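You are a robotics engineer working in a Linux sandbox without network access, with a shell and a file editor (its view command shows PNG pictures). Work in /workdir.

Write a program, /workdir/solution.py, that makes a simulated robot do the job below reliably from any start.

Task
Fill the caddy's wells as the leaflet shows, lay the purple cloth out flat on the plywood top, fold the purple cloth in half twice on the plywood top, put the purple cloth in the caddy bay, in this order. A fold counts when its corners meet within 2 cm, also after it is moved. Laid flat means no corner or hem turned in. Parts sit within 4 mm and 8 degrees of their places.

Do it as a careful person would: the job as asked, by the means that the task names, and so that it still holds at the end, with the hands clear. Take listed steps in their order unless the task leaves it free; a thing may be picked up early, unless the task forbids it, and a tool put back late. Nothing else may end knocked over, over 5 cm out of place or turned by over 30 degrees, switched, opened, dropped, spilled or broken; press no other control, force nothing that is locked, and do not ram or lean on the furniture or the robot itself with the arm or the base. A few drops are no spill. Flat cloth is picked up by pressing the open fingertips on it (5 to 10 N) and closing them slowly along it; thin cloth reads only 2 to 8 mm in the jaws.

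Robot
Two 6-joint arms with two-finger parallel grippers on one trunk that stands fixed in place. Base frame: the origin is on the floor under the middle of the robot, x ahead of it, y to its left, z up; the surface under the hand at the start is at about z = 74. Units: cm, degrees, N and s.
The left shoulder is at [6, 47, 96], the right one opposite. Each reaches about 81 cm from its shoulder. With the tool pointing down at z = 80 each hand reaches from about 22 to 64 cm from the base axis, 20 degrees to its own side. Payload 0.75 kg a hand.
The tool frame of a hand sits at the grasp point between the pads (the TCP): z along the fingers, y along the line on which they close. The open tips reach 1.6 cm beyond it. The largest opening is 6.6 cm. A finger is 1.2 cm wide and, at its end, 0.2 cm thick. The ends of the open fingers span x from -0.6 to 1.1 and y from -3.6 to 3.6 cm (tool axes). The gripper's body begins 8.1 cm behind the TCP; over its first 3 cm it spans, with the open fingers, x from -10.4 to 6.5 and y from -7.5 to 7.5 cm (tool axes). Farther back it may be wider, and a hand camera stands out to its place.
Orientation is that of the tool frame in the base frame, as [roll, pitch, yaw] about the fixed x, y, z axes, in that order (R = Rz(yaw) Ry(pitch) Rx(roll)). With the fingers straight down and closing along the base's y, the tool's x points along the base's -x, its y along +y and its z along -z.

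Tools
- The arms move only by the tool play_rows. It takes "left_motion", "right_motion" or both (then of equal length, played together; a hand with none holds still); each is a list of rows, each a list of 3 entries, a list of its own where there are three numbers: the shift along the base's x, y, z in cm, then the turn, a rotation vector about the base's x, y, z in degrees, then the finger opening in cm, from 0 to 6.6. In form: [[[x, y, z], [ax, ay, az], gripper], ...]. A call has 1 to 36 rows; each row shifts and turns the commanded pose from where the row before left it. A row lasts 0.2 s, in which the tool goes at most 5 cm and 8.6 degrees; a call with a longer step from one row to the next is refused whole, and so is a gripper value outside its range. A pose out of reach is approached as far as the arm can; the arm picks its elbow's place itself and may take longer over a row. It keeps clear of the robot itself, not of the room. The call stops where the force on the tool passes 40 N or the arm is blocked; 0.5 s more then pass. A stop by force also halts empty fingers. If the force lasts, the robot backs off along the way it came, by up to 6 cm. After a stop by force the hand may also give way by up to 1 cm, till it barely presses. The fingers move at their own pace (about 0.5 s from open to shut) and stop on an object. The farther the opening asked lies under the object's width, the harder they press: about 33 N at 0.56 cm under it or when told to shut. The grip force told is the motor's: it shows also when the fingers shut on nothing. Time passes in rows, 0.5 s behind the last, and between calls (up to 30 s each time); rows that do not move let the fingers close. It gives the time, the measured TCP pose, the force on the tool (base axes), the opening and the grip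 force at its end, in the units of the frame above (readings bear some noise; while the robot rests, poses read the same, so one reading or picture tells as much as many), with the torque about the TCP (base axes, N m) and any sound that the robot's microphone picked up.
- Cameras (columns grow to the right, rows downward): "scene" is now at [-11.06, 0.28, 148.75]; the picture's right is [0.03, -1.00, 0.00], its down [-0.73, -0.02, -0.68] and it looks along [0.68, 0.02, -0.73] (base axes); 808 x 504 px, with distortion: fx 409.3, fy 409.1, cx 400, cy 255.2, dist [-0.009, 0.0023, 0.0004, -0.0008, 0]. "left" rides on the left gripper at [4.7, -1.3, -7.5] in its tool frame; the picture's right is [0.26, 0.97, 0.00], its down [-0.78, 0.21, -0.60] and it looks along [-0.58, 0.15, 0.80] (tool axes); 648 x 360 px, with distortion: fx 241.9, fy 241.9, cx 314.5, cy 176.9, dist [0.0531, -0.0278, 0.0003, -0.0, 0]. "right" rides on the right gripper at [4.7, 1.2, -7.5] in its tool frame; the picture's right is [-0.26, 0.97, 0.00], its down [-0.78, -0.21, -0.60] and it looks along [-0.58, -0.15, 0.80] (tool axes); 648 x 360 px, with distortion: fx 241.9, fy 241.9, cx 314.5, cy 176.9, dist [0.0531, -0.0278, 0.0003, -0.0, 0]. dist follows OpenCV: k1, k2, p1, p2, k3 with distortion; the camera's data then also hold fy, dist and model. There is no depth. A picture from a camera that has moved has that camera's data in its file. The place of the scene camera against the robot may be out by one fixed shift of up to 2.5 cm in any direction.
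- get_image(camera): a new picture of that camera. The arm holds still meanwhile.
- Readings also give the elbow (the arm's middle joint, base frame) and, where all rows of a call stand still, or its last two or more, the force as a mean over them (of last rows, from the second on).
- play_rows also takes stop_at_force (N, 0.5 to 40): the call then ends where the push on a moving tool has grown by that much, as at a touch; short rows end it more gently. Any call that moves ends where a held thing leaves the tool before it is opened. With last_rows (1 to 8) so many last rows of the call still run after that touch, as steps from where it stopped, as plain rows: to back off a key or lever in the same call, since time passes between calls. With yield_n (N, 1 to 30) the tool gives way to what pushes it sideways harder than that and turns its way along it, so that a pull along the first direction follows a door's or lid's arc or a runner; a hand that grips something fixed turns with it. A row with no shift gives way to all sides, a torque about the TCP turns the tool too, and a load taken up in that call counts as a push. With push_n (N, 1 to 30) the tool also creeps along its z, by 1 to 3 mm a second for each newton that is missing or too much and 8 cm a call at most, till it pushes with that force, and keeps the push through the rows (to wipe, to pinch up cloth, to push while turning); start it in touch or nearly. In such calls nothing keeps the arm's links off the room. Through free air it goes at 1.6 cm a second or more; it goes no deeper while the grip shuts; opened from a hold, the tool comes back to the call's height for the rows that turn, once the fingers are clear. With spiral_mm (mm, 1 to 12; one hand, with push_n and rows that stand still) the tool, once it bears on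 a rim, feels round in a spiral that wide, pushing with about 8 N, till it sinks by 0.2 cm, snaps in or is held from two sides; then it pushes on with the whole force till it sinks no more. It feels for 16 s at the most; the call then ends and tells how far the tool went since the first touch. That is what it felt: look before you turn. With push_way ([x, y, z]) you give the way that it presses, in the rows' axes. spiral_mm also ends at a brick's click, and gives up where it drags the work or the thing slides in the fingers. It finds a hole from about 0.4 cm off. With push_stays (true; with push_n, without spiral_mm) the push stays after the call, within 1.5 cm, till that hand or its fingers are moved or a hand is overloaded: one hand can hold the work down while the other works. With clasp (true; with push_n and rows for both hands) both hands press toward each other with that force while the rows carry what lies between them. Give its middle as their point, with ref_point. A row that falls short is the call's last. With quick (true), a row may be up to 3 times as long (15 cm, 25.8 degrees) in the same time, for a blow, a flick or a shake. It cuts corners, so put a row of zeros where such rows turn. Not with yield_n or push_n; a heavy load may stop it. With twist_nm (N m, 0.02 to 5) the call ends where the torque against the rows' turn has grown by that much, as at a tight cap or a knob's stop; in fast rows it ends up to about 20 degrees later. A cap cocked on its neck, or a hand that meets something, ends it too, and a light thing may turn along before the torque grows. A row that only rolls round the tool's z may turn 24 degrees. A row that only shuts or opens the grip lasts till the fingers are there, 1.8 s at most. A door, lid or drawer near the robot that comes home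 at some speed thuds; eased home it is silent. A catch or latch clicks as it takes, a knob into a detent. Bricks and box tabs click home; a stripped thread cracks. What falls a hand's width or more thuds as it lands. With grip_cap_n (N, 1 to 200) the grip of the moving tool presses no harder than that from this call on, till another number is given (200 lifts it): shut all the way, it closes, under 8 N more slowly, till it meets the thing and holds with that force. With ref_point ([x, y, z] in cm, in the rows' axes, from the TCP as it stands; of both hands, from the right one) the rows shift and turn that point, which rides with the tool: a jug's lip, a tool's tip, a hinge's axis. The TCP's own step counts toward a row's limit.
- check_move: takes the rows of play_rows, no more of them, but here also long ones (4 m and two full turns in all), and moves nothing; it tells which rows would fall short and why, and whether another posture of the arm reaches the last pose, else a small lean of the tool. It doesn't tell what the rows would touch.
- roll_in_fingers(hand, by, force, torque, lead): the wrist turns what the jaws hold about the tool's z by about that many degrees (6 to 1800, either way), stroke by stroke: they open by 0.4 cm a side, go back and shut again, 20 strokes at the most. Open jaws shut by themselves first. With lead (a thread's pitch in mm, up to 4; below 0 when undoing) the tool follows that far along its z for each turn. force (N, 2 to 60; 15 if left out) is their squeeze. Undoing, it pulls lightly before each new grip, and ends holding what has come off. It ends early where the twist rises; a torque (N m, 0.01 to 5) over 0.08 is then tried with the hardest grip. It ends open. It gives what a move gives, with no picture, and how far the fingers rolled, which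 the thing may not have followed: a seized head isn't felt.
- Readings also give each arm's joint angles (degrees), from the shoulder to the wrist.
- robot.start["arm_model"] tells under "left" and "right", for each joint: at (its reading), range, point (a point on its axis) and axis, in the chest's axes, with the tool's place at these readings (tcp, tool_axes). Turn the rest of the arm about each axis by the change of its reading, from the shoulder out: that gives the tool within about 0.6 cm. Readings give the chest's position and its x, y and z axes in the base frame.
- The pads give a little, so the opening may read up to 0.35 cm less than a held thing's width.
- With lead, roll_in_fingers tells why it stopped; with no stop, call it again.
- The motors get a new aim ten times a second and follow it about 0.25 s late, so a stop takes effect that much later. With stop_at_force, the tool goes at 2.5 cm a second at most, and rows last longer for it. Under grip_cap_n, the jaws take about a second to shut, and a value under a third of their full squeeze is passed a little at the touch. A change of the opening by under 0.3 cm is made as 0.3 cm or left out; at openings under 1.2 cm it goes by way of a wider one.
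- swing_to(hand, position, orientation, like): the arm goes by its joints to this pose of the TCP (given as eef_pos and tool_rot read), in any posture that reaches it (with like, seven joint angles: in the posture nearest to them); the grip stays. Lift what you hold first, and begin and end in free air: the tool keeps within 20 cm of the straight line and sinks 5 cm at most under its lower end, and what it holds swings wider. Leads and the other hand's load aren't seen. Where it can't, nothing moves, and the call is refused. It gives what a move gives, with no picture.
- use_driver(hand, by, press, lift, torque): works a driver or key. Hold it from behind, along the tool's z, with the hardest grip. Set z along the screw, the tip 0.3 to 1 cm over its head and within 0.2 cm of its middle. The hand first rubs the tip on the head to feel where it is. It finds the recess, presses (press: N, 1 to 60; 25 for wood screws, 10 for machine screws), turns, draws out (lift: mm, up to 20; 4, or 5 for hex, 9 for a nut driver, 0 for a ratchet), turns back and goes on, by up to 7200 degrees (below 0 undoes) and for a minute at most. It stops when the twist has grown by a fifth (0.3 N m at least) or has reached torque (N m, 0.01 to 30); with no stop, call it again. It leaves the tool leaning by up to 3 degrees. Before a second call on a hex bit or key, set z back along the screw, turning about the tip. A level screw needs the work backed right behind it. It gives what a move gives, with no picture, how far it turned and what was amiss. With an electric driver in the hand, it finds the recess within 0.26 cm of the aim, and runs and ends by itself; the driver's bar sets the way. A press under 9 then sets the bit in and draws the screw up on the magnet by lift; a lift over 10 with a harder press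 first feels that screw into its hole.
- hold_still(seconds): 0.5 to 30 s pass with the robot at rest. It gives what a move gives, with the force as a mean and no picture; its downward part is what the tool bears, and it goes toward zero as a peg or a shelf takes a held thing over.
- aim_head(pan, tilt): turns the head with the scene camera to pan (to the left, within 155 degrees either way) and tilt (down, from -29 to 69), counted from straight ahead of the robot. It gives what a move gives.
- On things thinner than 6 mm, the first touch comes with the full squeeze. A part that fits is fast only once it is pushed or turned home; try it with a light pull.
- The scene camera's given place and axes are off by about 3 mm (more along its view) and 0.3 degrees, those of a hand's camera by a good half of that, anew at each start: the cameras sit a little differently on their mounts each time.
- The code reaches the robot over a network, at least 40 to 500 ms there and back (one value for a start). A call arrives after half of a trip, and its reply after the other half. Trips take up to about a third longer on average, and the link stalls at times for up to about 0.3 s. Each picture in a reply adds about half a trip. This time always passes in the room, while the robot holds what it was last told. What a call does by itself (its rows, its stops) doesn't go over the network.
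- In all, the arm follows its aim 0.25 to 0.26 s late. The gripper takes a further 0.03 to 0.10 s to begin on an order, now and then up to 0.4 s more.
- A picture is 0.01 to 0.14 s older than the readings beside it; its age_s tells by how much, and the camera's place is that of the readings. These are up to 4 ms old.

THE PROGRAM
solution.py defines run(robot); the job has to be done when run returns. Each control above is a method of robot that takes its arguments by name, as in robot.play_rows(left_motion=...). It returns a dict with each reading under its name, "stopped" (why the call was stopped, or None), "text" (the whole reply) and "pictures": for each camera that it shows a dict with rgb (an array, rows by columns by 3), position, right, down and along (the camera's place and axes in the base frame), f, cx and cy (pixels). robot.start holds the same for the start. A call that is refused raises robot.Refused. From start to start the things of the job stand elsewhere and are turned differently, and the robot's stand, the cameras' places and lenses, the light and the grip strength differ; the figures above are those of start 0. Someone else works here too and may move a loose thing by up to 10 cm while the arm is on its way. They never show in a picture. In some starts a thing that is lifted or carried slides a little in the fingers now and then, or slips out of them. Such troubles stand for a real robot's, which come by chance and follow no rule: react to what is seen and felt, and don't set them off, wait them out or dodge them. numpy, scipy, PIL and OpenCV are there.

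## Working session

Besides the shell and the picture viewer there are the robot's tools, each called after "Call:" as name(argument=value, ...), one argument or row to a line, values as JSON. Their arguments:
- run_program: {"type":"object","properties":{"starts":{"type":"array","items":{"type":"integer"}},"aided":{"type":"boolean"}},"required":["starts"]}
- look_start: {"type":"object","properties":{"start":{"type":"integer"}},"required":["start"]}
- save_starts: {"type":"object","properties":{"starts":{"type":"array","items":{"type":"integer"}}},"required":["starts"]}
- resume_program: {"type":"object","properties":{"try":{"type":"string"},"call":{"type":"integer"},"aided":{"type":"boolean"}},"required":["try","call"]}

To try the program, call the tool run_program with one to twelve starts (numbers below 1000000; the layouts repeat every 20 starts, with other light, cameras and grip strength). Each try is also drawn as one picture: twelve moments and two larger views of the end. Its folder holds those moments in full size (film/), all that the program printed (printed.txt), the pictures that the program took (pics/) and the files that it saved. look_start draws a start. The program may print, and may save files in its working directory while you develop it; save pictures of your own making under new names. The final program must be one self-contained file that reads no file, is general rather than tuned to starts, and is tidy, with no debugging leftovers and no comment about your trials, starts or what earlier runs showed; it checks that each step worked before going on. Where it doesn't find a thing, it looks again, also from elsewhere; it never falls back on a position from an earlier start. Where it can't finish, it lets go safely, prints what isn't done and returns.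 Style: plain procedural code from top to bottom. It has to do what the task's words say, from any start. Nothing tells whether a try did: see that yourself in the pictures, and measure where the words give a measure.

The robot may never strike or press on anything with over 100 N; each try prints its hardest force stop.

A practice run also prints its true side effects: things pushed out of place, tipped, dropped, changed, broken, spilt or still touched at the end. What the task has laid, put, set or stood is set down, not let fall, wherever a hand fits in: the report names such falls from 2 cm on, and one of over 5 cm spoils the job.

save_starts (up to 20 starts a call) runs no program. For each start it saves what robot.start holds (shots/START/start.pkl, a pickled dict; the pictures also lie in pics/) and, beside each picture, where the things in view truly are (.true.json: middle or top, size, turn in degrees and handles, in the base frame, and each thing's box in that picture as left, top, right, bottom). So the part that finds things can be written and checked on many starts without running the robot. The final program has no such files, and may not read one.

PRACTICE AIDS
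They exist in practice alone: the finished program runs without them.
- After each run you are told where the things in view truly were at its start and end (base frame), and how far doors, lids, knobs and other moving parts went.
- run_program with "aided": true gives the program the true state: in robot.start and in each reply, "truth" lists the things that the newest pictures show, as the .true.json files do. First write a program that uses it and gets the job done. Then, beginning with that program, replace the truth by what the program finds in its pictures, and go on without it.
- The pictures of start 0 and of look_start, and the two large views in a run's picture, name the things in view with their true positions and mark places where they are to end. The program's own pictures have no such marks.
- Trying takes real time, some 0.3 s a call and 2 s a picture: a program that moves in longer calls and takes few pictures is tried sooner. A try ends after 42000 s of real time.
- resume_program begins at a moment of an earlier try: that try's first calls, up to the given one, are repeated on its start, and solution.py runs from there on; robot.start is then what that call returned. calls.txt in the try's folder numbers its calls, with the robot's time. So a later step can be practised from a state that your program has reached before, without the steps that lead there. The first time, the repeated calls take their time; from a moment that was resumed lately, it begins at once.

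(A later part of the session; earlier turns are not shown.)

```bash
cd /workdir && cat src/fold.py src/packet.py src/main.py
```

```text
# --------------------------------------------------------- folding the cloth

# A cloth pinched on its line of symmetry hangs folded in half, and stays so when it is drawn out along the top.
SIDES = {"left": 1, "right": -1}
# The way of the fingertips in such a lay: how far short of its end, and how high.
LAYING = ((23.5, 16.6), (22.5, 14.3), (13, 11.6), (8, 7.6), (3.2, 3.5), (1.2, 1.9), (0, 0.9))
# A narrow pinch raises a single sharp ridge. A pressing hand tips forward, so the pinch is set a little beyond the middle.
PINCH_OPENING, PINCH_LEAD = 4.1, 0.15


def hem_pinches(job, middle, yaw):
    """For each hand the cost and the orientation of a pinch at the middle of the hem on its side."""
    return {hand: pinch_rot(job, hand, middle + direction(yaw + 90) * side * (HALF - 1.5), yaw + 90, (0, -8, 8, -16))
            for hand, side in SIDES.items()}


def place_cost(job, middle, yaw):
    corners = np.c_[box_corners(middle, yaw, (CLOTH_SIDE, CLOTH_SIDE)), [job["table"]] * 4]
    hem = np.linspace(corners[2], corners[3], 12)
    return (sum(cost for cost, _ in hem_pinches(job, middle, yaw).values()) + 0.3 * abs(yaw)
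            + 3 * max(0, near_edge(job) - corners[:, 0].min()) ** 2 + 0.5 * max(0, job["top"][:, 0].min() + 1 - corners[:, 0].min())
            + 20 * max(0, 1 - caddy_distance(job, hem).min()))


def folding_place(job):
    """The middle and yaw at which the flat cloth is best reached by both hands, with a little room for error, and its cost."""
    first = np.array([near_edge(job) - 1, caddy_point(job["caddy"], 0, CADDY_HALF[1], 0)[1]]) + HALF
    costs = {(x, y): place_cost(job, first + (x, y), 0) for x in range(-1, 11) for y in range(1, 8)}
    spots = [(np.mean([costs[x + dx, y + dy] for dx in (-1, 0, 1) for dy in (-1, 0, 1)]), x, y) for x in range(10) for y in range(2, 7)]
    _, x, y = min(spots)
    return first + (x, y), 0.0, costs[x, y]


def hem_middle(job, hand, middle, yaw, rot):
    """The place for this hand's pinch, between the near and the far hem as its own camera sees them; None if it doesn't."""
    side = SIDES[hand]
    outline, seen, _ = close_outline(job, hand, middle + direction(yaw + 90) * (1.5 + side * 11.5), 28, rot)
    points = turned(outline[seen] - middle, -yaw)
    near, far = (edge_along(points, 0, end * (HALF - 0.3), side * 12, 16) for end in (-1, 1))
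    hems = np.array([edge_along(points, 1, side * HALF, end * 6, 6) for end in (-1, 1)])
    note("hem", hand, near, far, hems, "width", far - near)
    if not (np.isfinite(far - near) and np.isfinite(hems).any()):
        return None
    return middle + turned([(near + far) / 2 + PINCH_LEAD, np.nanmean(hems) - side * (1.2 + 1.2 * abs(rot[2, 0]))], yaw)


def pinch_hems(job, middle, yaw, rots):
    """Pinch the middles of the left and the right hem. Gives the two places, or None."""
    spots = {hand: hem_middle(job, hand, middle, yaw, rots[hand]) for hand in ("right", "left")}
    if any(spot is None for spot in spots.values()):
        return None
    _spots(job, spots)  # DEV
    empty, places = list(HANDS), {}
    for force in (10, 16):
        touch_down(job, {hand: tip_pose(job, spots[hand], 0, rots[hand]) for hand in empty}, PINCH_OPENING, 0.12)
        gather(job, empty, force)
        _flaps(job, "gathered 1", HANDS, yaw)  # DEV
        places |= {hand: (spots[hand] + fingertips(job, hand)[:2]) / 2 for hand in empty}
        lift_off(job, {hand: tip_pose(job, places[hand], 1.5, rots[hand]) for hand in empty})
        _flaps(job, "tent 1", HANDS, yaw)  # DEV
        empty = [hand for hand in HANDS if not holds_cloth(job, [hand])]
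        if not empty:
            return places
    let_go(job, HANDS, np.zeros(2), FULL_OPEN)
    return None


def fold_once(job, middle, yaw):
    """Fold the flat cloth in half with both hands. Gives whether they held it to the end."""
    rots = {hand: rot for hand, (_, rot) in hem_pinches(job, middle, yaw).items()}
    park(job, "left")
    spots = pinch_hems(job, middle, yaw, rots)
    held = spots is not None
    if held:
        line = spots["left"] - spots["right"]
        centre, half = (spots["left"] + spots["right"]) / 2, np.linalg.norm(line) / 2 + 0.15
        end = np.array([max(NEAREST_X + 1.5 + abs(rots["right"][2, 0]), near_edge(job) + 1.5), centre[1] + 1])
        stops = [(centre, heading(line), LAYING[0][1])] + [(end + [short, 0], 90, height) for short, height in LAYING]
        paths = {hand: [reaching_pose(job, hand, xy + side * half * direction(along), height, rot_z(along - heading(line)) @ rots[hand])
                        for xy, along, height in stops] for hand, side in SIDES.items()}
        held = carry(job, {hand: path[:3] for hand, path in paths.items()}, step=2.8, rest=1)
        _flaps(job, "hang 1", HANDS, 0)  # DEV
        held = held and carry(job, {hand: path[3:] for hand, path in paths.items()}, step=2.2, rest=1)
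        _flaps(job, "laid 1", HANDS, 0)  # DEV
        let_go(job, HANDS, 0.8 * direction(180), 2.0)
    park(job, "right")
    return held


# -------------------------------------- the second fold, and into the bay

# All layers of a folded cloth are held only by their faces, where they stand out over the top's left edge.
HEM_OVERHANG = 2.0
# The upper half is laid so much longer than the lower, for it creeps back when the cloth is carried.
UPPER_LEAD = 0.45
# A fresh fold stands up in a loop. Fingers that press this far from the packet's middle keep clear of it.
CLEAR_OF_LOOP = (1, -2)
# The way of the fingertips in the second fold: as shares of their reach from its line, along and up, and the tool's lean.
TURNING = ((0.8, 0.27, 50), (0.5, 0.55, 25), (0.0, 0.82, -5), (-0.5, 0.62, -35), (-0.88, 0.28, -45))
# How far right of the bay's middle the folded cloth's edge is seen when it lies in the middle.
SEEN_IN_BAY = 8.65


def folded_box(outline):
    """Middle, yaw (within 45 degrees) and the sides along x and y of the rectangle that fits the outline."""
    yaw = wrap(cv2.minAreaRect(outline.astype(np.float32))[2], 90)
    low, high = np.percentile(turned(outline, -yaw), [4, 96], axis=0)
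    return turned((low + high) / 2, yaw), yaw, high - low


def fitted_box(points, box):
    """The box made to fit these points of its rim; a side that they don't show stays where it is."""
    middle, yaw, size = box

    def misses(values, scale):
        local = turned(points - middle, -yaw - values[4])
        gaps = np.c_[values[:2] - local, local - values[2:4]]
        ranked = np.sort(gaps, 1)
        return np.r_[ranked[:, 3] * (ranked[:, 2] < -1.0), 0.3 * scale * (values - np.r_[-size / 2, size / 2, 0])]

    values = np.r_[-size / 2, size / 2, 0]
    for scale in (1.0, 0.3):
        values = least_squares(misses, values, args=(scale,), loss="cauchy", f_scale=scale).x
    return middle + turned((values[:2] + values[2:4]) / 2, yaw + values[4]), yaw + values[4], values[2:4] - values[:2]


def box_from_above(job, box, azimuth=0):
    """The box of the folded cloth as the left hand's camera sees it, or None; and the picture. Of a strip it sees the open side."""
    outline, seen, cam = close_outline(job, "left", box[0] + [5.0 if box[2][1] > 22 else -0.5, 0], 33, tool_rot(azimuth))
    if seen.sum() < 60:
        return None, cam
    if seen.mean() > 0.9:
        box = folded_box(outline)
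    box = fitted_box(outline[seen], box)
    note("box", box, seen.mean())
    return box, cam


def box_on_top(job):
    """The box of the folded cloth as the head sees it, or None."""
    outline = look_at_cloth(job)
    return None if outline is None else folded_box(outline)


def measured_box(job, expected):
    """The box from above and the picture; where the cloth doesn't lie as expected, the head looks for it first."""
    box, cam = box_from_above(job, expected)
    if box is None or np.abs(box[2] - expected[2]).max() > 2 or np.linalg.norm(box[0] - expected[0]) > 4:
        box = box_on_top(job)
        note("LOOK AGAIN", expected, box)
        if box is not None:
            box, cam = box_from_above(job, box)
    return box, cam


def edge_place(job, box):
    """The place on the top's left edge where the folded cloth is pushed over it."""
    x = max(box[0][0], 35.0, near_edge(job) + 10)
    return np.array([x, left_edge(job, x)])


def hang_over_edge(job, box, quarters, overhang):
    """Turn the folded cloth by so many quarter turns and push its left end over the top's edge. Gives its box there and the edge's y, or None."""
    length, (x, edge) = box[2][1], edge_place(job, box)
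    for count in range(-quarters, 4):
        (middle, yaw, size), turns_left = box, max(-count, 0)
        swing, end = 100 * (turns_left > 0), np.array([x, edge + overhang - 7 - 6 * turns_left])
        press = np.array(CLEAR_OF_LOOP) if turns_left == 2 else turned([0, length / 2 - 7], swing)
        shove(job, middle + turned(press, yaw), yaw, swing - yaw, end)
        box, cam = measured_box(job, (end - turned(press, swing), 0.0, size))
        if box is None or abs(box[2][1] - length) > 4:
            return None
        middle, yaw, size = box
        if turns_left:
            _gaps(job, "turned")  # DEV
            continue
        box = (middle + turned([0, (length - size[1]) / 2], yaw), yaw, np.array([size[0], length]))
        edge = edge_in_hand(job, cam, middle[0], 9.5)
        note("overhang", box[0][1] + length / 2 - edge, yaw, "seen", middle[1] + size[1] / 2 - edge); _gaps(job, "shoved")
        if abs(box[0][1] + length / 2 - edge - overhang) < 0.37 + 0.11 * count and abs(yaw) < 4 + count:
            return box, edge
    return None


def release_faces(job, way):
    """Open the fingers a little and draw them off the cloth along way, level at first."""
    set_grip(job, "left", job["left"]["opening"] + 1.3)
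    pose = aimed_pose(job, "left")
    move(job, "left", [(pose[0] + at_height(way * far, high), pose[1]) for far, high in ((1.5, 0.5), (3.0, 2.5), (3.0, 8))], step=1.5)


def take_by_faces(job, box, quarters, overhang, across, slants):
    """Push the folded cloth over the edge and grip it there, so far across from its middle line. Gives its box and the hand's slant, or None."""
    for turns in (quarters, 0, 0):
        placed = hang_over_edge(job, box, turns, overhang)
        if placed is None:
            return None
        box, edge = placed
        along, line = direction(box[1] + 90), box[0] + turned([across, 0], box[1])
        spot = line + along * (edge - line[1]) / along[1]
        lean, slant = face_attitude(job, spot, box[1], slants)
        grip_faces(job, spot, (box[1], lean, slant))
        if THINNEST_HOLD < job["left"]["opening"] < 2.0:
            return box, slant
        release_faces(job, along)
    return None


def resting_corner(job, middle, yaw):
    """Where the head sees the far corner of the strip's right end, in the strip's axes."""
    outline = outline_of(scene_look(job), job["table"] + 0.2)
    points = np.zeros((0, 2)) if outline is None else turned(outline - middle, -yaw)
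    return np.array([edge_along(points, 0, HALF / 2, 4 - HALF, 3), edge_along(points, 1, -HALF, 3.5, 3)])


def fold_again(job, box):
    """Turn the strip's left half over onto its right half. Gives the box where it should then lie, or None."""
    taken = take_by_faces(job, box, 0, HEM_OVERHANG, 2.0, (0, 10, 20))
    if taken is None:
        return None
    (middle, yaw, size), slant = taken
    along, tips = direction(yaw + 90), fingertips(job, "left")[:2]
    reach = (tips - middle) @ along
    line, corner = tips - reach * along, resting_corner(job, middle, yaw)
    arc = [face_pose(job, line + along * far * reach, high * reach, yaw, lean, slant) for far, high, lean in TURNING]
    carry(job, {"left": arc[:3]}, step=2.2, rest=1)
    drift = turned(np.nan_to_num(resting_corner(job, middle, yaw) - corner), yaw)
    note("DRIFT", drift); _flaps(job, "arc 2", ["left"], yaw)
    held = carry(job, {"left": [(pos + at_height(drift, 0), rot) for pos, rot in arc[3:]]}, step=2.2)
    arrive(job, {"left": face_pose(job, line + drift - along * (reach + UPPER_LEAD), 1.5, yaw, TURNING[-1][2], slant)}, 0.25, 2, step=1.5)
    _flaps(job, "laid 2", ["left"], yaw, True)  # DEV
    release_faces(job, -along)
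    return (middle + drift - along * HALF / 2, yaw, np.array([size[0], HALF])) if held else None


def bay_middle(job):
    return caddy_point(job["caddy"], (BAY_END + WALL - CADDY_HALF[0]) / 2, 0, 0)[:2]


def leaning_pose(job, xy, height, yaw, lean, slant):
    """A face pose that leans more where the arm's reach demands it."""
    poses = [face_pose(job, xy, height, yaw, more, slant) for more in range(lean, 88, 3)]
    return max(poses, key=lambda pose: min(joint_margin(joints_at(job, "left", *pose)), 1))


def bay_path(job, grip, short, slant):
    """The poses in which the hanging cloth is set down at the bay's right side and laid back; grip is where it is held, from its middle."""
    yaw, hanging = job["caddy"]["yaw"], HALF / 2 + grip[1] - 0.5
    end = bay_middle(job) + turned(grip + [0, short - 1.0], yaw)
    stops = ((12, hanging + 5.5, 12), (12, hanging + 1.2, 12), (7, hanging - 1.5, 20), (3.5, hanging - 4.5, 28), (1, 4.5 + 0.3 * short, 36), (0, 2.0 + 0.5 * short, 42))
    return [leaning_pose(job, end - direction(yaw + 90) * far, high, yaw, lean, slant) for far, high, lean in stops]


def put_in_bay(job, box, quarters):
    """Take the folded cloth by its open end, so many quarter turns from the left, and lay it in the bay. Gives whether the hand held it."""
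    overhang, across = HEM_OVERHANG + 0.2, -1.8
    spot, grip = edge_place(job, box) + [across, 0], np.array([across, box[2][1] / 2 - overhang + JAWS_OUT])
    choices = [(0.1 * abs(slant) + 3 * short + 0.1 * math.degrees(math.asin(-bay_path(job, grip, short, slant)[1][1][1, 2])), short, slant)
               for short in (0, 1, 2, 3) for slant in range(-20, 41, 10)]
    short, slant = easiest(job, choices, lambda *choice: bay_path(job, grip, *choice) + [below_rim(job, spot, 4, -2.3, 0, 50, choice[1])])
    taken = take_by_faces(job, box, quarters, overhang, across, [slant])
    if taken is None:
        return False
    (middle, yaw, _), _ = taken
    along, spot = direction(yaw + 90), fingertips(job, "left")[:2]
    note("grip", grip, turned(spot - middle, -yaw), short, slant)
    track_caddy(job, scene_look(job))
    path = [face_pose(job, spot - along * far, high, yaw, lean, slant) for far, high, lean in ((1.75, 5, 45), (6, 11.5, 22), (12, 18, 12))]
    laying = bay_path(job, turned(spot - middle, -yaw), short, slant)
    halfway = leaning_pose(job, np.mean([path[-1][0], laying[0][0]], 0)[:2], 18, yaw, 12, slant)
    held = carry(job, {"left": path + [halfway, laying[0]]}, step=3, rest=2)
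    _flaps(job, "hung 3", ["left"], 0, True)  # DEV
    held = held and carry(job, {"left": laying[1:3]}, step=1.4, rest=1)
    _flaps(job, "landed 3", ["left"], 0, True)  # DEV
    held = held and carry(job, {"left": laying[3:]}, step=1.6, rest=2)
    _flaps(job, "laid 3", ["left"], 0, True)  # DEV
    release_faces(job, 0.6 * along)
    return held


def settle_in_bay(job, size):
    """Draw the folded cloth off the bay's left wall if it lies on that. Gives whether it then lies in the bay."""
    for tries_left in (2, 1, 0):
        box, _ = box_from_above(job, (bay_middle(job), job["caddy"]["yaw"], size), -90)
        if box is None:
            return False
        right = box[0] - turned([0, box[2][1] / 2], box[1])
        offset = turned(right - bay_middle(job), -job["caddy"]["yaw"]) + [0, SEEN_IN_BAY]
        note("in bay", offset, box); _gaps(job, "bay")
        if not (tries_left and 1.2 < offset[1] < 8):
            break
        park(job, "left")
        way = direction(job["caddy"]["yaw"] - 90)
        slide(job, right - 2.5 * way, right + (offset[1] - 2.5) * way, "right", 1.3)
        park(job, "right")
    return np.abs(offset).max() < 2.3 and box[2].max() < 18.5


# ------------------------------------------------------------ the whole job


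def measures(box, least, most):
    note("measures", box and box[2])
    return box is not None and np.all(box[2] > least) and np.all(box[2] < most)


def fold_twice(job, middle, yaw):
    """Fold the flat cloth in half and, if its layers have come out even, once more. Gives its box then, or None."""
    _gaps(job, "flat")  # DEV
    strip = box_on_top(job) if fold_once(job, middle, yaw) else None
    _gaps(job, "fold1")  # DEV
    if strip: note('STRIP', box_from_above(job, strip)[0])  # DEV
    box = fold_again(job, strip) if measures(strip, (13.3, 28.3), (16.3, 31.2)) else None
    box = box and measured_box(job, box)[0]
    _gaps(job, "fold2")  # DEV
    return box


def fold_and_stow(job):
    """Lay the cloth flat, fold it and put it in the bay, beginning anew where a step goes wrong. Gives what isn't done."""
    undone, box = "the cloth is not laid flat, folded and put in the bay", None
    for _ in range(6):
        park(job, "left")
        track_caddy(job, scene_look(job))
        quarters = 0
        if not measures(box, 12.5, 17.5):
            flat = lay_flat(job, folding_place(job))
            note("FLAT", flat)
            if flat is None:
                break
            undone, box, quarters = "the cloth is not folded and put in the bay", fold_twice(job, *flat), 2
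        if measures(box, 12.5, 17.5):
            if put_in_bay(job, box, quarters):
                if not settle_in_bay(job, box[2]):
                    return "the folded cloth doesn't lie well in the bay"
                return None if measures(box, 13.3, 16.3) else "the corners of the cloth in the bay may not meet"
            undone, box = "the folded cloth is not in the bay", box_on_top(job)
    return undone


def do_job(job):
    """Gives what isn't done, or None."""
    move_together(job, {hand: [(PARK[hand], tool_rot(0))] for hand in HANDS}, step=4.8, turn=8)
    if not find_caddy(job):
        return "nothing is done, for the caddy wasn't found"
    if job["robot"].truth: _shift(job)  # DEV
    for hand in HANDS:
        if not any(calibrate(job, hand) for _ in range(2)):
            return f"nothing is done, for the {hand} hand couldn't see the caddy"
        park(job, hand)
    if job["v"]["skip"]: job["seated"] = set(PARTS)  # DEV
    if not fill_wells(job):
        return "the cloth is untouched, and these parts are not in their wells: " + ", ".join(sorted(set(PARTS) - job["seated"]))
    park(job, "right")
    return fold_and_stow(job)


def run(robot):
    robot = _Spy(robot)  # DEV
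    job = new_job(robot)
    job["v"] = _variant(job)  # DEV
    try:
        undone = do_job(job)
        for hand in HANDS:
            park(job, hand)
    except robot.Refused as refusal:
        undone = f"the job was broken off, for a move was refused ({refusal})"
    print("Not done: " + undone if undone else "Done.")
    note("END", undone); _gaps(job, "end")
```

```bash
cd /workdir && cat src/clothsee.py src/dev.py exp_k8.py mk.sh mkfinal.py
```

```text
# -------------------------------------------------------- seeing the cloth

CLOTH_SIDE = 30.0
HALF = CLOTH_SIDE / 2


def neutral_of(cam):
    """The camera's colour cast, read from the grey things in the picture."""
    values = tints(cam, 0)[::3, ::3].reshape(-1, 2)
    neutral = np.zeros(2)
    for width in (0.2, 0.12, 0.08):
        near = values[np.linalg.norm(values - neutral, axis=1) < width]
        if len(near) > 100:
            neutral = np.median(near, 0)
    return neutral.astype(np.float32)


def purple_mask(cam):
    """The pixels of the largest purple thing in the picture."""
    red, blue = np.moveaxis(tints(cam, neutral_of(cam)), 2, 0)
    loose = cv2.morphologyEx(((blue > 0.08) & (red > 0.03)).astype(np.uint8), cv2.MORPH_OPEN, np.ones((2, 2), np.uint8))
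    loose = np.roll(loose, (-1, -1), (0, 1)) | loose
    loose &= ((blue > 0.08) & (red > 0.03))
    count, labels = cv2.connectedComponents(cv2.morphologyEx(loose, cv2.MORPH_CLOSE, np.ones((3, 3), np.uint8)))
    sure = np.bincount(labels[(blue > 0.3) & (red > 0.14) & (red < blue + 0.15)], minlength=count)
    sure[0] = 0
    return ndimage.binary_fill_holes((sure > max(40, 0.15 * sure.max()))[labels]).astype(np.uint8)


def outline_of(cam, z):
    """The cloth's outline on the level plane z: points 0.25 cm apart, anticlockwise; None if it isn't in view."""
    smooth = cv2.GaussianBlur(cv2.resize(purple_mask(cam) * 255, None, fx=3, fy=3, interpolation=cv2.INTER_LINEAR), (0, 0), 1.2)
    contours, _ = cv2.findContours((smooth > 110).astype(np.uint8), cv2.RETR_EXTERNAL, cv2.CHAIN_APPROX_NONE)
    if not contours:
        return None
    points = on_plane(cam, (max(contours, key=cv2.contourArea)[:, 0] - 1) / 3, z)[:, :2]
    if cv2.contourArea(points.astype(np.float32), True) < 0:
        points = points[::-1]
    points = ndimage.gaussian_filter1d(points, 1.5, axis=0, mode="wrap")
    along = np.r_[0, np.cumsum(np.linalg.norm(np.roll(points, -1, 0) - points, axis=1))]
    steps = np.arange(0, along[-1], 0.25)
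    return np.stack([np.interp(steps, along[:-1], points[:, k], period=along[-1]) for k in (0, 1)], 1)


def area_of(outline):
    return cv2.contourArea(outline.astype(np.float32))


def middle_of(outline):
    moments = cv2.moments(outline.astype(np.float32))
    return np.array([moments["m10"], moments["m01"]]) / max(moments["m00"], 1e-6)


def tips_of(outline, arm=3.5, bluntest=142):
    """The outline's outward corners: place, opening angle and the direction into the cloth."""
    span = int(arm / 0.25)
    ahead, behind = np.roll(outline, -span, 0) - outline, np.roll(outline, span, 0) - outline
    angle = np.degrees(np.arctan2(ahead[:, 0] * behind[:, 1] - ahead[:, 1] * behind[:, 0], np.sum(ahead * behind, 1))) % 360
    found = np.flatnonzero((angle == ndimage.minimum_filter1d(angle, span + 1, mode="wrap")) & (angle < bluntest))
    return [{"xy": outline[k], "angle": float(angle[k]), "inward": heading(ahead[k]) + angle[k] / 2, "index": int(k)}
            for k in found]


def squares_for(outline, seen):
    """Where the cloth would lie with its flaps opened, as middles and yaws: the likeliest first, then those nearly as likely."""
    tangent = np.roll(outline, -4, 0) - np.roll(outline, 4, 0)
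    tangent /= np.maximum(np.linalg.norm(tangent, axis=1, keepdims=True), 1e-6)
    found = []
    for yaw in np.arange(-45, 45, 1.0):
        points, along = turned(outline, -yaw), np.abs(turned(tangent, -yaw))
        choices = []
        for values, slant in zip(points.T, along.T):
            shifts = np.array([values.min() + HALF, values.max() - HALF])[:, None] + np.outer([1, -1], np.arange(-0.2, 1.5, 0.1))
            beyond = np.abs(values - shifts[..., None]) - HALF
            on_hems = 0.25 * np.sum(np.exp(-(beyond / 0.7) ** 2) * (slant < 0.3) * seen - np.clip(beyond - 0.8, 0, 3), -1)
            choices.append([(merits.max(), tried[np.argmax(merits)]) for merits, tried in zip(on_hems, shifts)])
        found += [(a + b, yaw, x, y) for a, x in choices[0] for b, y in choices[1]]
    found.sort(reverse=True)
    return [(turned([x, y], yaw), yaw) for score, yaw, x, y in found
            if score > found[0][0] - 5 and not 0 < abs(wrap(yaw - found[0][1], 90)) < 5]


def normals_of(outline, span=12):
    ahead = np.roll(outline, -span, 0) - np.roll(outline, span, 0)
    return turned(ahead / np.maximum(np.linalg.norm(ahead, axis=1, keepdims=True), 1e-6), -90)


def lacks_of(outline, middle, yaw):
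    """How far each point of the outline has to move outward to get to this square's hems."""
    points, normals = turned(outline - middle, -yaw), turned(normals_of(outline), -yaw)
    return np.maximum(np.min((HALF - np.sign(normals) * points) / np.maximum(np.abs(normals), 1e-3), 1), 0)


def depths_in(outline, points):
    contour = outline.astype(np.float32)
    return np.array([cv2.pointPolygonTest(contour, (float(x), float(y)), True) for x, y in points])


def edge_along(points, axis, expected, across, span):
    """Where on an axis an edge lies, read within span of a place across it, from the points nearest to that; nan if it isn't seen."""
    off = np.abs(points[:, 1 - axis] - across)
    near = np.flatnonzero((np.abs(points[:, axis] - expected) < 2.0) & (off < span))
    return np.median(points[near[np.argsort(off[near])[:32]], axis]) if len(near) >= 8 else np.nan


def look_at_cloth(job):
    """The cloth's outline as the head sees it with the hands out of the way; None if it isn't found."""
    rot = tool_rot(np.clip(heading(-aimed_pose(job, "left")[1][:, 0]), -60, 60))
    cross_to(job, "left", (PARK["left"] + [4, 0, -2], rot), rest=2)
    resync(job, ["left"])
    cam = scene_look(job)
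    return outline_of(cam, job["table"] + 0.2)


def close_outline(job, hand, target, distance, rot):
    """The cloth's outline in the hand's camera, which looks at target; which of its points are true edges; and the picture."""
    poses = [viewing_pose(job, hand, at_height(target, job["table"]), distance, tool_rot(heading(-rot[:, 0]), tilt))
             for tilt in sorted(range(-30, 41, 5), key=abs)]
    cross_to(job, hand, max(poses, key=lambda pose: min(joint_margin(joints_at(job, hand, *pose)), 2)), FULL_OPEN, rest=2)
    resync(job, [hand])
    return outline_in_hand(job, hand)


def outline_in_hand(job, hand):
    cam = hand_look(job, hand)
    outline = outline_of(cam, job["table"] + 0.2)
    if outline is None:
        return np.zeros((0, 2)), np.zeros(0, bool), cam
    cam["hidden"] = cv2.dilate(cam["hidden"], np.ones((7, 7), np.uint8))
    seen = visible(cam, project(cam, np.c_[outline, np.full(len(outline), job["table"] + 0.2)]))
    return outline, ndimage.minimum_filter1d(seen, 5, mode="wrap"), cam


def edge_in_hand(job, cam, x, covered):
    """The y of the top's left edge at x, as this picture shows it to both sides of the cloth, which may cover so much of each."""
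    expected, offsets = left_edge(job, x), np.arange(-3, 3.01, 0.1)
    places = lattice(x + np.r_[-13:-covered:0.3, covered:16:0.3], expected + offsets, [job["table"]])
    pixels = project(cam, places).reshape(-1, len(offsets), 2)
    pixels = pixels[visible(cam, pixels).all(1)]
    if len(pixels) < 8:
        note("edge unseen")
        return expected
    woodiness = np.median(sample(tints(cam, 0), pixels) @ unit(WOOD_TINT), 0)
    fall = -ndimage.gaussian_filter1d(woodiness, 2, order=1)[10:-10]
    note("edge", offsets[10 + np.argmax(fall)], fall.max(), len(pixels))
    return expected + offsets[10 + np.argmax(fall)] * (fall.max() > 0.012)


# DEV-ONLY
import pickle as _pickle, time as _time
_REC = []
_T0 = _time.time()
_LOG = [None]
DEV_LIMIT = 380


def note(*a):
    if _LOG[0] is None:
        _LOG[0] = open('log.txt', 'a')
    t = _REC[-1]['t'] if _REC else 0
    print('[%d %.0f %.0f]' % (len([r for r in _REC if r['name'] != 'start']), t, _time.time() - _T0),
          *[np.round(x, 2).tolist() if isinstance(x, (np.ndarray, float, np.floating)) else x for x in a], file=_LOG[0], flush=True)


class _Spy:
    def __init__(self, robot):
        self._r = robot
        self.start = robot.start
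        self.Refused = robot.Refused
        self.truth = {}
        self._f = open('rec.pkl', 'wb')
        self._keep('start', {}, robot.start)

    def _keep(self, name, k, r):
        d = {a: b for a, b in r.items() if a != 'pictures'}
        d['pictures'] = {c: {a: b for a, b in p.items() if a != 'rgb'} for c, p in (r.get('pictures') or {}).items()}
        rec = dict(name=name, args=k, reply=d, t=r.get('t', _REC[-1]['t'] if _REC else 0), real=_time.time() - _T0)
        for t in r.get('truth') or []:
            self.truth[t['name']] = t
        _REC.append(rec)
        _pickle.dump(rec, self._f)
        self._f.flush()

    def __getattr__(self, name):
        fn = getattr(self._r, name)

        def call(**k):
            r = fn(**k)
            self._keep(name, k, r)
            return r
        return call


_NAMES = {'tin': 'wax tin', 'blue': 'pocket lube can', 'green': 'tyre sealant bottle', 'red': 'chrome polish bottle', 'teal': 'visor spray bottle', 'orange': 'touch-up paint bottle', 'white': 'spare bulb case'}


def _shift(job):
    if 'shift' not in job:
        T = job['robot'].truth
        if 'care kit caddy' not in T: return np.zeros(3)
        job['shift'] = job['caddy']['pos'] - at_height(T['care kit caddy']['centre'], 74)
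    return job['shift']


def part_error(job, name, pos, rot):
    t = job['robot'].truth.get(_NAMES[name])
    if not t: return None
    return (pos + rot[:, 2] * PARTS[name][-1][2] / 2 - _shift(job) - t['centre']).round(2).tolist(), t['tilt'], round(wrap(heading(rot[:, 0]) - t['yaw'] - 90, part_symmetry(name) or 1e-3))


def well_error(job, name):
    T = job['robot'].truth
    if _NAMES[name] not in T or 'care kit caddy' not in T: return None
    t, c = T[_NAMES[name]], T['care kit caddy']
    local = rot_z(-c['yaw'] - 90) @ (np.array(t['centre']) - c['centre']) - [*WELLS[name][0], PARTS[name][-1][2] / 2 - 1.1]
    return local.round(2).tolist(), t['tilt'], round(wrap(t['yaw'] - c['yaw'], part_symmetry(name) or 1e-3)), 'caddy', c['centre'][:2], c['yaw']


_LAYOUTS = {0: [45.9, 27.6], 1: [45.6, 29.3], 2: [45.5, 37.0], 3: [39.1, 26.7], 4: [45.1, 33.6], 5: [37.9, 32.3], 6: [42.4, 11.0], 7: [36.8, 22.0], 8: [52.5, 27.5], 9: [46.6, 23.2], 10: [47.3, 30.5], 11: [46.6, 36.1], 12: [46.9, 21.9], 13: [53.2, 22.3], 14: [48.6, 28.3], 15: [36.0, 13.9], 16: [48.1, 30.4], 17: [47.9, 20.8], 18: [43.3, 26.2], 19: [51.8, 28.7]}


def _layout(job):
    t = job['robot'].truth.get('purple cloth')
    return min(_LAYOUTS, key=lambda k: np.linalg.norm(np.subtract(_LAYOUTS[k], t['centre'][:2]))) if t else 0


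def _corners(job):
    t = job['robot'].truth.get('purple cloth')
    return None if not t else np.array(t['own_corners']) + _shift(job)


def _see(job, share, span, idle):
    c = _corners(job)
    if c is None: return note('SEE', share, span, idle)
    t = job['robot'].truth['purple cloth']
    note('SEE', share, span, idle, 'open', t['lies_open'], 'top', t['top_z'], c.round(1), 'sides', np.linalg.norm(c - np.roll(c, 1, 0), axis=1).round(1))


def _spots(job, spots):
    c = _corners(job)
    if c is None: return
    for h, s in spots.items():
        d = np.linalg.norm(c[:, :2] - s, axis=1)
        note('SPOT', h, s, 'to corners', d.round(2))


def _gaps(job, tag):
    c = _corners(job)
    if c is None: return
    note('GAPS', tag, [round(float(np.linalg.norm(c[i] - c[j])), 1) for i, j in ((0, 1), (2, 3), (0, 3), (1, 2), (0, 2), (1, 3))], c.round(1), 'top', job['robot'].truth['purple cloth']['top_z'])


def _peek(job, tag, hands=()):
    for h in hands: hand_look(job, h)
    scene_look(job)
    _gaps(job, tag)
    note('PEEK', tag, [(h, fingertips(job, h).round(1).tolist(), job[h]['opening']) for h in HANDS])


def _closeups(job, hand, xy, yaw, tag):
    rot = pinch_rot(job, hand, xy, yaw, range(0, 360, 15))[1]
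    close_outline(job, hand, xy, 22, rot)
    _gaps(job, tag)


def _flaps(job, tag, hands, yaw, look=False):
    if look:
        for h in hands: hand_look(job, h)
        scene_look(job)
    c = _corners(job)
    if c is None: return
    for h in hands:
        tip = fingertips(job, h)
        local = np.c_[turned(c[:, :2] - tip[:2], -yaw), c[:, 2] - 74.1]
        near = np.argsort(np.linalg.norm(local[:, :2], axis=1))[:2] if len(hands) > 1 else range(4)
        note('FLAPS', tag, h, 'tip', tip.round(1), 'hold', job[h]['opening'], ' '.join('%s%s' % ('ABCD'[k], local[k].round(1).tolist()) for k in sorted(near)), 'top', job['robot'].truth['purple cloth']['top_z'])


def _corner_truth(job, xy):
    c = _corners(job)
    if c is None: return
    k = np.argmin(np.linalg.norm(c[:, :2] - xy, axis=1))
    note('   true', 'ABCD'[k], 'off %.2f high %.1f' % (np.linalg.norm(c[k, :2] - xy), c[k, 2] - 74.1), c[k, :2] - xy)


def _curling(job, edge):
    hand_look(job, 'left')
    c = _corners(job)
    pos, rot = tool_pose(job, 'left')
    outer = pos + rot @ (TIP + [0, job['left']['opening'] / 2, 0])
    note('CURLING outer', outer - [0, edge, 74], 'force', job['left']['force'], 'corner', c is not None and c[np.argmax(c[:, 1])] - [outer[0], edge, 74.1],
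         'edge err', job['robot'].truth and edge - _shift(job)[1] - job['robot'].truth.get('plywood top', {'top': [0, np.nan]})['top'][1] - 65)


DEV_LIMIT = 1700


def _variant(job):
    note('LAYOUT', _layout(job))
    return dict(skip=False)
#!/bin/sh
# mk.sh exp.py : dev build
cd /workdir
cat $(for m in $(cat src/ORDER); do echo src/$m.py; done) src/dev.py "$@" > solution.py && python3 -m py_compile solution.py && wc -l solution.py
"""Tidy build: the modules without their development lines -> final.py (and solution.py with 'install')."""
import ast, re, sys, builtins, collections
text = ''.join(open(f'src/{m}.py').read() for m in open('src/ORDER').read().split())
text = ''.join(l for l in text.splitlines(True) if not l.rstrip().endswith('# DEV'))
lines = text.splitlines(True)
def is_dev(node):
    return (isinstance(node, ast.Expr) and isinstance(node.value, ast.Call) and isinstance(node.value.func, ast.Name)
            and (node.value.func.id == 'note' or node.value.func.id.startswith('_')))
statements = [n for n in ast.walk(ast.parse(text)) if isinstance(n, ast.stmt)]
gone = {k for n in statements if is_dev(n) for k in range(n.lineno, n.end_lineno + 1)}
for n in statements:
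    assert is_dev(n) or n.lineno not in gone, lines[n.lineno - 1]
text = open('src/HEAD').read() + ''.join(l for k, l in enumerate(lines, 1) if k not in gone)
tree = ast.parse(text)
assert not re.search(r'\bnote\b|DEV|truth|\b_[a-z]+\(', text), re.findall(r'.*(?:\bnote\b|DEV|truth|\b_[a-z]+\().*', text)
loads = collections.Counter(n.id for n in ast.walk(tree) if isinstance(n, ast.Name) and isinstance(n.ctx, ast.Load))
top = set()
for node in tree.body:
    if isinstance(node, ast.FunctionDef):
        assert node.name not in top, node.name
        top.add(node.name)
    elif isinstance(node, ast.Assign):
        names = {n.id for t in node.targets for n in ast.walk(t) if isinstance(n, ast.Name) and isinstance(n.ctx, ast.Store)}
        assert not names & top, names
        top |= names
    elif isinstance(node, (ast.Import, ast.ImportFrom)):
        top |= {(a.asname or a.name) for a in node.names}
print('unused at top:', sorted(n for n in top if not loads[n] and n != 'run'))
for node in tree.body:
    if isinstance(node, ast.FunctionDef):
        stored = {n.id for n in ast.walk(node) if isinstance(n, ast.Name) and isinstance(n.ctx, ast.Store)}
        stored |= {a.arg for n in ast.walk(node) if isinstance(n, ast.arguments) for a in n.args + n.kwonlyargs + [x for x in (n.vararg, n.kwarg) if x]}
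        stored |= {n.name for n in ast.walk(node) if isinstance(n, (ast.FunctionDef, ast.ExceptHandler)) and n is not node}
        used = {n.id for n in ast.walk(node) if isinstance(n, ast.Name) and isinstance(n.ctx, ast.Load)}
        if stored - used - {'_'}: print('unused in', node.name, stored - used - {'_'})
        if used - stored - top - set(dir(builtins)): print('UNDEFINED in', node.name, used - stored - top - set(dir(builtins)))
        if stored & top: print('shadows in', node.name, stored & top)
print('longest line', max(map(len, text.splitlines())), 'lines', text.count('\n'), 'over 140:', sum(len(l) > 140 for l in text.splitlines()))
open('final.py', 'w').write(text)
if 'install' in sys.argv: open('solution.py', 'w').write(text)
```

```bash
cd /workdir && head -120 runs/047_start155/log.txt | cut -c1-260; ls runs/047_start155 runs/047_start155/pics | head -80
```

```text
[3 733 673] STATE before sides [29.0, 29.4, 24.8, 25.6] diag [41.4, 35.0] z [0.0, 0.0, 0.0, 0.0]
[3 733 673] tuck 75.0 [47.73, 53.57] 0.0 goal [45.0, 55.29]
[5 737 676] corner [47.58, 53.41] -103.13 short 3.18 view 165.0 True
[5 737 676]    true D off 6.53 high 0.0 [-2.1, -6.18]
[5 737 676] edge 0.7 0.03 35
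[9 747 695] shoved [-0.71, 1.0, 0.0] [-0.53, -0.11] [0.32, -2.12, -0.05]
[11 747 698] FLAPS over left tip [48.1, 59.2, 74.6] hold 3.98 A[17.1, -16.8, 0.0] B[-7.1, -32.4, 0.0] C[-23.2, -7.7, 0.0] D[-0.3, 1.5, -0.5] top 74.8
[16 758 711] arrive [[0.02, 0.05, -0.13]]
[19 762 717] CURLING outer [47.91, 0.73, -0.37] force [11.6, 8.4, 4.1] corner [-0.14, -0.26, -0.8] edge err 0.36
[21 765 723] CURLING outer [48.12, 0.4, -1.47] force [9.4, 7.3, 7.6] corner [0.55, -0.26, -2.9] edge err 0.36
[27 779 735] STOPPED ['left'] stopped in row 7 (left hand): the force on the tool passed its limit at 40 N (the readings [(array([48.6, 27. , 75.9]), array([ 8. , -3.9, -0.2]))]
[27 779 735] slid [0.49, 11.47, 0.32]
[30 784 738] STATE after sides [28.8, 29.5, 25.4, 23.8] diag [41.2, 33.3] z [0.0, 0.0, 0.0, -4.6]
[32 787 741] SEE 0.91 41.12 0 open 0.95 top 75.2 [[65.3, 42.7, 74.1], [41.2, 26.9, 74.1], [25.1, 51.6, 74.1], [48.9, 59.3, 69.5]] sides [23.8, 28.8, 29.5, 25.4]
[32 787 742] lack 9.83 7.07 (array([45.33476279, 47.37721647]), np.float64(33.0))
[32 787 742] plan 2.11 [[(45+33j), (38+4j), (1-0j)], [(49+35j), (49+35j), (1-0j)], [(57+11j), (57+11j), (1-0j)]]
[35 797 755] slid [0.39, 0.11, 0.33]
[38 804 762] SEE 0.98 40.86 0 open 1.0 top 74.8 [[59.2, 12.3, 74.1], [33.6, -1.5, 74.1], [19.6, 24.4, 74.1], [45.4, 38.3, 74.1]] sides [29.4, 29.1, 29.4, 29.3]
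[40 807 765] corner [45.65, 38.13] -104.45 short 0.19 view 45.0 True
[40 807 765]    true D off 0.34 high 0.0 [-0.27, 0.2]
[42 810 767] corner [19.51, 24.25] -16.78 short 0.19 view -90.0 True
[42 810 767]    true C off 0.19 high 0.0 [0.07, 0.18]
[44 814 770] corner [33.55, -1.58] 72.27 short 0.24 view -90.0 True
[44 814 770]    true B off 0.11 high 0.0 [0.03, 0.11]
[44 814 770] FAULT None [np.float64(73.0), np.float64(163.0), np.float64(253.0)]
[44 814 770] lack 0.0 0.0 (array([39.57785513, 18.48874727]), np.float64(28.0))
[44 814 770] place [3.43, 4.35] 28.0 236.14 5.2 9
[44 814 771] plan 2.65 [[(45+36j), (51+35j), (1-0j)], [(37+5j), (27+2j), (1-0j)], [(49+12j), (49+12j), (1-0j)]]
[47 823 781] slid [0.38, -0.34, 0.47]
[50 828 786] SEE 0.98 41.16 0 open 1.0 top 74.8 [[59.9, 9.5, 74.1], [32.4, 1.1, 74.1], [23.7, 29.4, 74.1], [51.8, 37.6, 74.1]] sides [29.2, 28.8, 29.6, 29.3]
[50 828 787] FAULT None [np.float64(62.0), np.float64(152.0), np.float64(242.0)]
[50 828 787] lack 0.0 0.0 (array([42.05864968, 19.49942094]), np.float64(17.0))
[50 828 787] place [5.91, 5.36] 17.0 65.12 5.2 11
[50 828 787] plan 1.75 [[(37+5j), (28+1j), (1-0j)], [(28+26j), (28+26j), (1-0j)], [(49+26j), (49+26j), (1-0j)]]
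[53 838 801] slid [1.8, -0.47, 0.35]
[56 845 809] SEE 0.98 41.15 0 open 0.99 top 74.9 [[52.3, 0.1, 74.1], [23.4, -2.1, 74.1], [21.0, 27.2, 74.1], [50.1, 29.5, 74.1]] sides [29.5, 29.0, 29.4, 29.2]
[56 845 809] FAULT None [np.float64(50.0), np.float64(140.0), np.float64(230.0)]
[56 845 809] lack 0.0 0.0 (array([36.7343138, 13.79672  ]), np.float64(5.0))
[56 845 809] place [0.58, -0.34] 5.0 9.37 5.2 13
[60 857 817] SURVEY [98.58, 106.03, 96.52, 116.45] [29.74, 29.8]
[60 857 817] GAPS survey [29.0, 29.2, 29.5, 29.4, 41.4, 41.4] [[52.3, 0.1, 74.1], [23.4, -2.1, 74.1], [21.0, 27.2, 74.1], [50.1, 29.5, 74.1]] top 74.9
[60 857 817] GAPS flat [29.0, 29.2, 29.5, 29.4, 41.4, 41.4] [[52.3, 0.1, 74.1], [23.4, -2.1, 74.1], [21.0, 27.2, 74.1], [50.1, 29.5, 74.1]] top 74.9
[63 868 824] hem right -15.05 14.49 [-14.74, -14.81] width 29.54
[65 872 827] hem left -14.54 15.34 [14.74, 14.75] width 29.88
[65 872 827] SPOT right [37.78, 0.35] to corners [14.49, 14.61, 31.7, 31.67]
[65 872 827] SPOT left [36.1, 27.34] to corners [31.65, 32.04, 15.13, 14.14]
[67 876 830] touch [[-0.13, 0.15, 0.54], [0.19, 0.05, 0.48]]
[68 878 834] touch [[-0.03, 0.12, 0.52], [0.1, -0.01, 0.72]]
[69 886 859] gathered [([36.4, 27.16, 74.46], 0.39, [-5.5, 4.3, 13.2]), ([37.78, 0.83, 74.29], 0.48, [-4.1, -4.7, 13.3])]
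[69 886 859] FLAPS gathered 1 left tip [36.4, 27.2, 74.5] hold 0.39 C[-13.2, 1.8, 0.0] D[12.5, 1.2, 0.0] top 75.8
[69 886 859] FLAPS gathered 1 right tip [37.8, 0.8, 74.3] hold 0.48 A[13.0, -2.0, 0.0] B[-12.6, -1.5, 0.0] top 75.8
[70 888 864] lifted [[0.0, 0.1, -0.4], [0.1, 0.1, -1.1]]
[71 889 868] lifted [[0.0, 0.2, -0.1], [0.1, -0.1, -0.1]]
[71 889 868] FLAPS tent 1 left tip [36.3, 27.4, 75.4] hold 0.2 C[-13.3, 1.5, 0.0] D[12.6, 0.9, 0.0] top 76.7
[71 889 868] FLAPS tent 1 right tip [37.9, 0.5, 75.5] hold 0.22 A[12.9, -1.7, 0.0] B[-13.0, -1.2, 0.0] top 76.7
[72 893 876] carried [([51.1, 28.2, 89.3], 0.2), ([50.9, 1.5, 88.5], 0.22)]
[72 893 876] FLAPS hang 1 left tip [51.1, 28.2, 89.3] hold 0.2 C[-1.8, 1.5, 1.5] D[-1.7, 0.8, 1.9] top 90.3
[72 893 876] FLAPS hang 1 right tip [50.9, 1.5, 88.5] hold 0.22 A[3.2, -0.8, 2.0] B[2.8, 0.4, 2.0] top 90.3
[73 897 889] carried [([28.7, 28.4, 75.1], 0.2), ([28.6, 1.4, 74.9], 0.22)]
[73 897 889] FLAPS laid 1 left tip [28.7, 28.4, 75.1] hold 0.2 C[12.7, 1.5, 0.1] D[12.9, 1.2, 0.2] top 76.1
[73 897 889] FLAPS laid 1 right tip [28.6, 1.4, 74.9] hold 0.22 A[13.3, -1.3, 0.1] B[13.1, -1.5, 0.0] top 76.1
[78 909 902] GAPS fold1 [0.3, 0.4, 29.4, 29.9, 29.7, 29.6] [[41.9, 0.1, 74.2], [41.7, -0.1, 74.1], [41.4, 29.8, 74.2], [41.6, 29.5, 74.3]] top 75.3
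[80 914 905] box (array([34.96840435, 14.70998394]), np.float64(0.6307041947193939), array([15.35963223, 30.30823248])) 0.49
[80 914 905] STRIP (array([34.96840435, 14.70998394]), np.float64(0.6307041947193939), array([15.35963223, 30.30823248]))
[80 914 905] measures [14.94, 29.89]
[84 926 932] shoved [-0.63, 0.49, 0.0] [-0.46, 0.0] [-0.01, -1.51, 0.03]
[87 932 939] box (array([34.9197354 , 47.05597727]), np.float64(-1.3400325064170453), array([15.36726934, 30.56330519])) 0.49
[87 932 939] edge unseen
[87 932 939] overhang 1.37 -1.34 seen 2.05
[87 932 939] GAPS shoved [0.2, 0.4, 29.3, 29.7, 29.6, 29.4] [[41.6, 32.4, 74.2], [41.4, 32.3, 74.1], [42.0, 62.0, 74.1], [42.2, 61.7, 74.2]] top 75.2
[91 941 959] shoved [-0.09, 0.34, 0.0] [-0.11, 0.11] [0.17, -0.46, -0.17]
[94 947 966] box (array([35.12446429, 47.72552409]), np.float64(-1.4652500044602965), array([15.35094178, 30.53495577])) 0.51
[94 947 966] edge unseen
[94 947 966] overhang 2.06 -1.47 seen 2.71
[94 947 966] GAPS shoved [0.2, 0.4, 29.3, 29.8, 29.6, 29.5] [[41.7, 33.1, 74.2], [41.6, 32.9, 74.1], [42.2, 62.7, 73.9], [42.4, 62.4, 74.1]] top 75.2
[94 947 966] easiest 1.0 (1.0, 75, 10)
[97 954 971] arrive [[0.05, 0.06, 0.14]]
[100 955 973] FLAPS open left tip [37.4, 59.9, 75.1] hold 5.99 A[5.0, -26.6, 0.1] B[4.9, -26.8, 0.0] C[4.7, 3.0, -0.2] D[4.9, 2.7, 0.0] top 75.2
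[103 958 980] FLAPS shut left tip [37.4, 60.5, 74.8] hold 0.22 A[4.9, -27.2, 0.1] B[4.8, -27.4, 0.0] C[4.7, 2.5, -0.1] D[5.0, 2.2, 0.2] top 75.3
[105 963 993] carried [([37.1, 47.3, 84.7], 0.22)]
[106 963 994] DRIFT [0.2, -0.01]
[106 963 994] FLAPS arc 2 left tip [37.1, 47.3, 84.7] hold 0.22 A[4.9, -14.0, 0.1] B[4.8, -14.2, 0.0] C[4.8, 1.2, 12.4] D[5.1, 1.0, 11.4] top 86.5
[107 966 1004] carried [([36.8, 35.8, 77.9], 0.22)]
[108 968 1009] arrive [[-0.09, 0.0, -0.01]]
[110 968 1011] FLAPS laid 2 left tip [36.9, 33.8, 75.5] hold 0.22 A[4.7, -0.9, 0.2] B[4.7, -0.9, 0.0] C[4.7, -2.1, 2.0] D[5.0, -2.0, 1.6] top 76.7
[114 975 1022] box (array([35.14796007, 39.18870155]), np.float64(-1.4060121030690842), array([15.7720308 , 15.76976947])) 0.88
[114 975 1022] GAPS fold2 [0.2, 0.4, 1.4, 1.5, 1.4, 1.5] [[41.7, 32.9, 74.3], [41.6, 32.9, 74.1], [41.8, 31.6, 74.9], [42.1, 31.6, 74.6]] top 75.9
runs/047_start155:
calls.txt
film
film.png
log.txt
pics
printed.txt
rec.pkl
solution.py

runs/047_start155/pics:
395_scene.json
395_scene.png
398_scene.json
398_scene.png
400_left.json
400_left.png
405_left.json
405_left.png
406_scene.json
406_scene.png
414_left.json
414_left.png
416_left.json
416_left.png
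419_left.json
419_left.png
425_scene.json
425_scene.png
427_scene.json
427_scene.png
433_scene.json
433_scene.png
435_left.json
435_left.png
437_left.json
437_left.png
439_left.json
439_left.png
445_scene.json
445_scene.png
451_scene.json
451_scene.png
453_left.json
453_left.png
455_left.json
455_left.png
458_right.json
458_right.png
460_left.json
460_left.png
474_scene.json
474_scene.png
476_left.json
476_left.png
483_left.json
483_left.png
490_left.json
490_left.png
495_left.json
495_left.png
496_scene.json
496_scene.png
498_left.json
498_left.png
499_scene.json
499_scene.png
500_scene.json
500_scene.png
502_scene.json
502_scene.png
505_left.json
505_left.png
506_scene.json
506_scene.png
510_left.json
510_left.png
```

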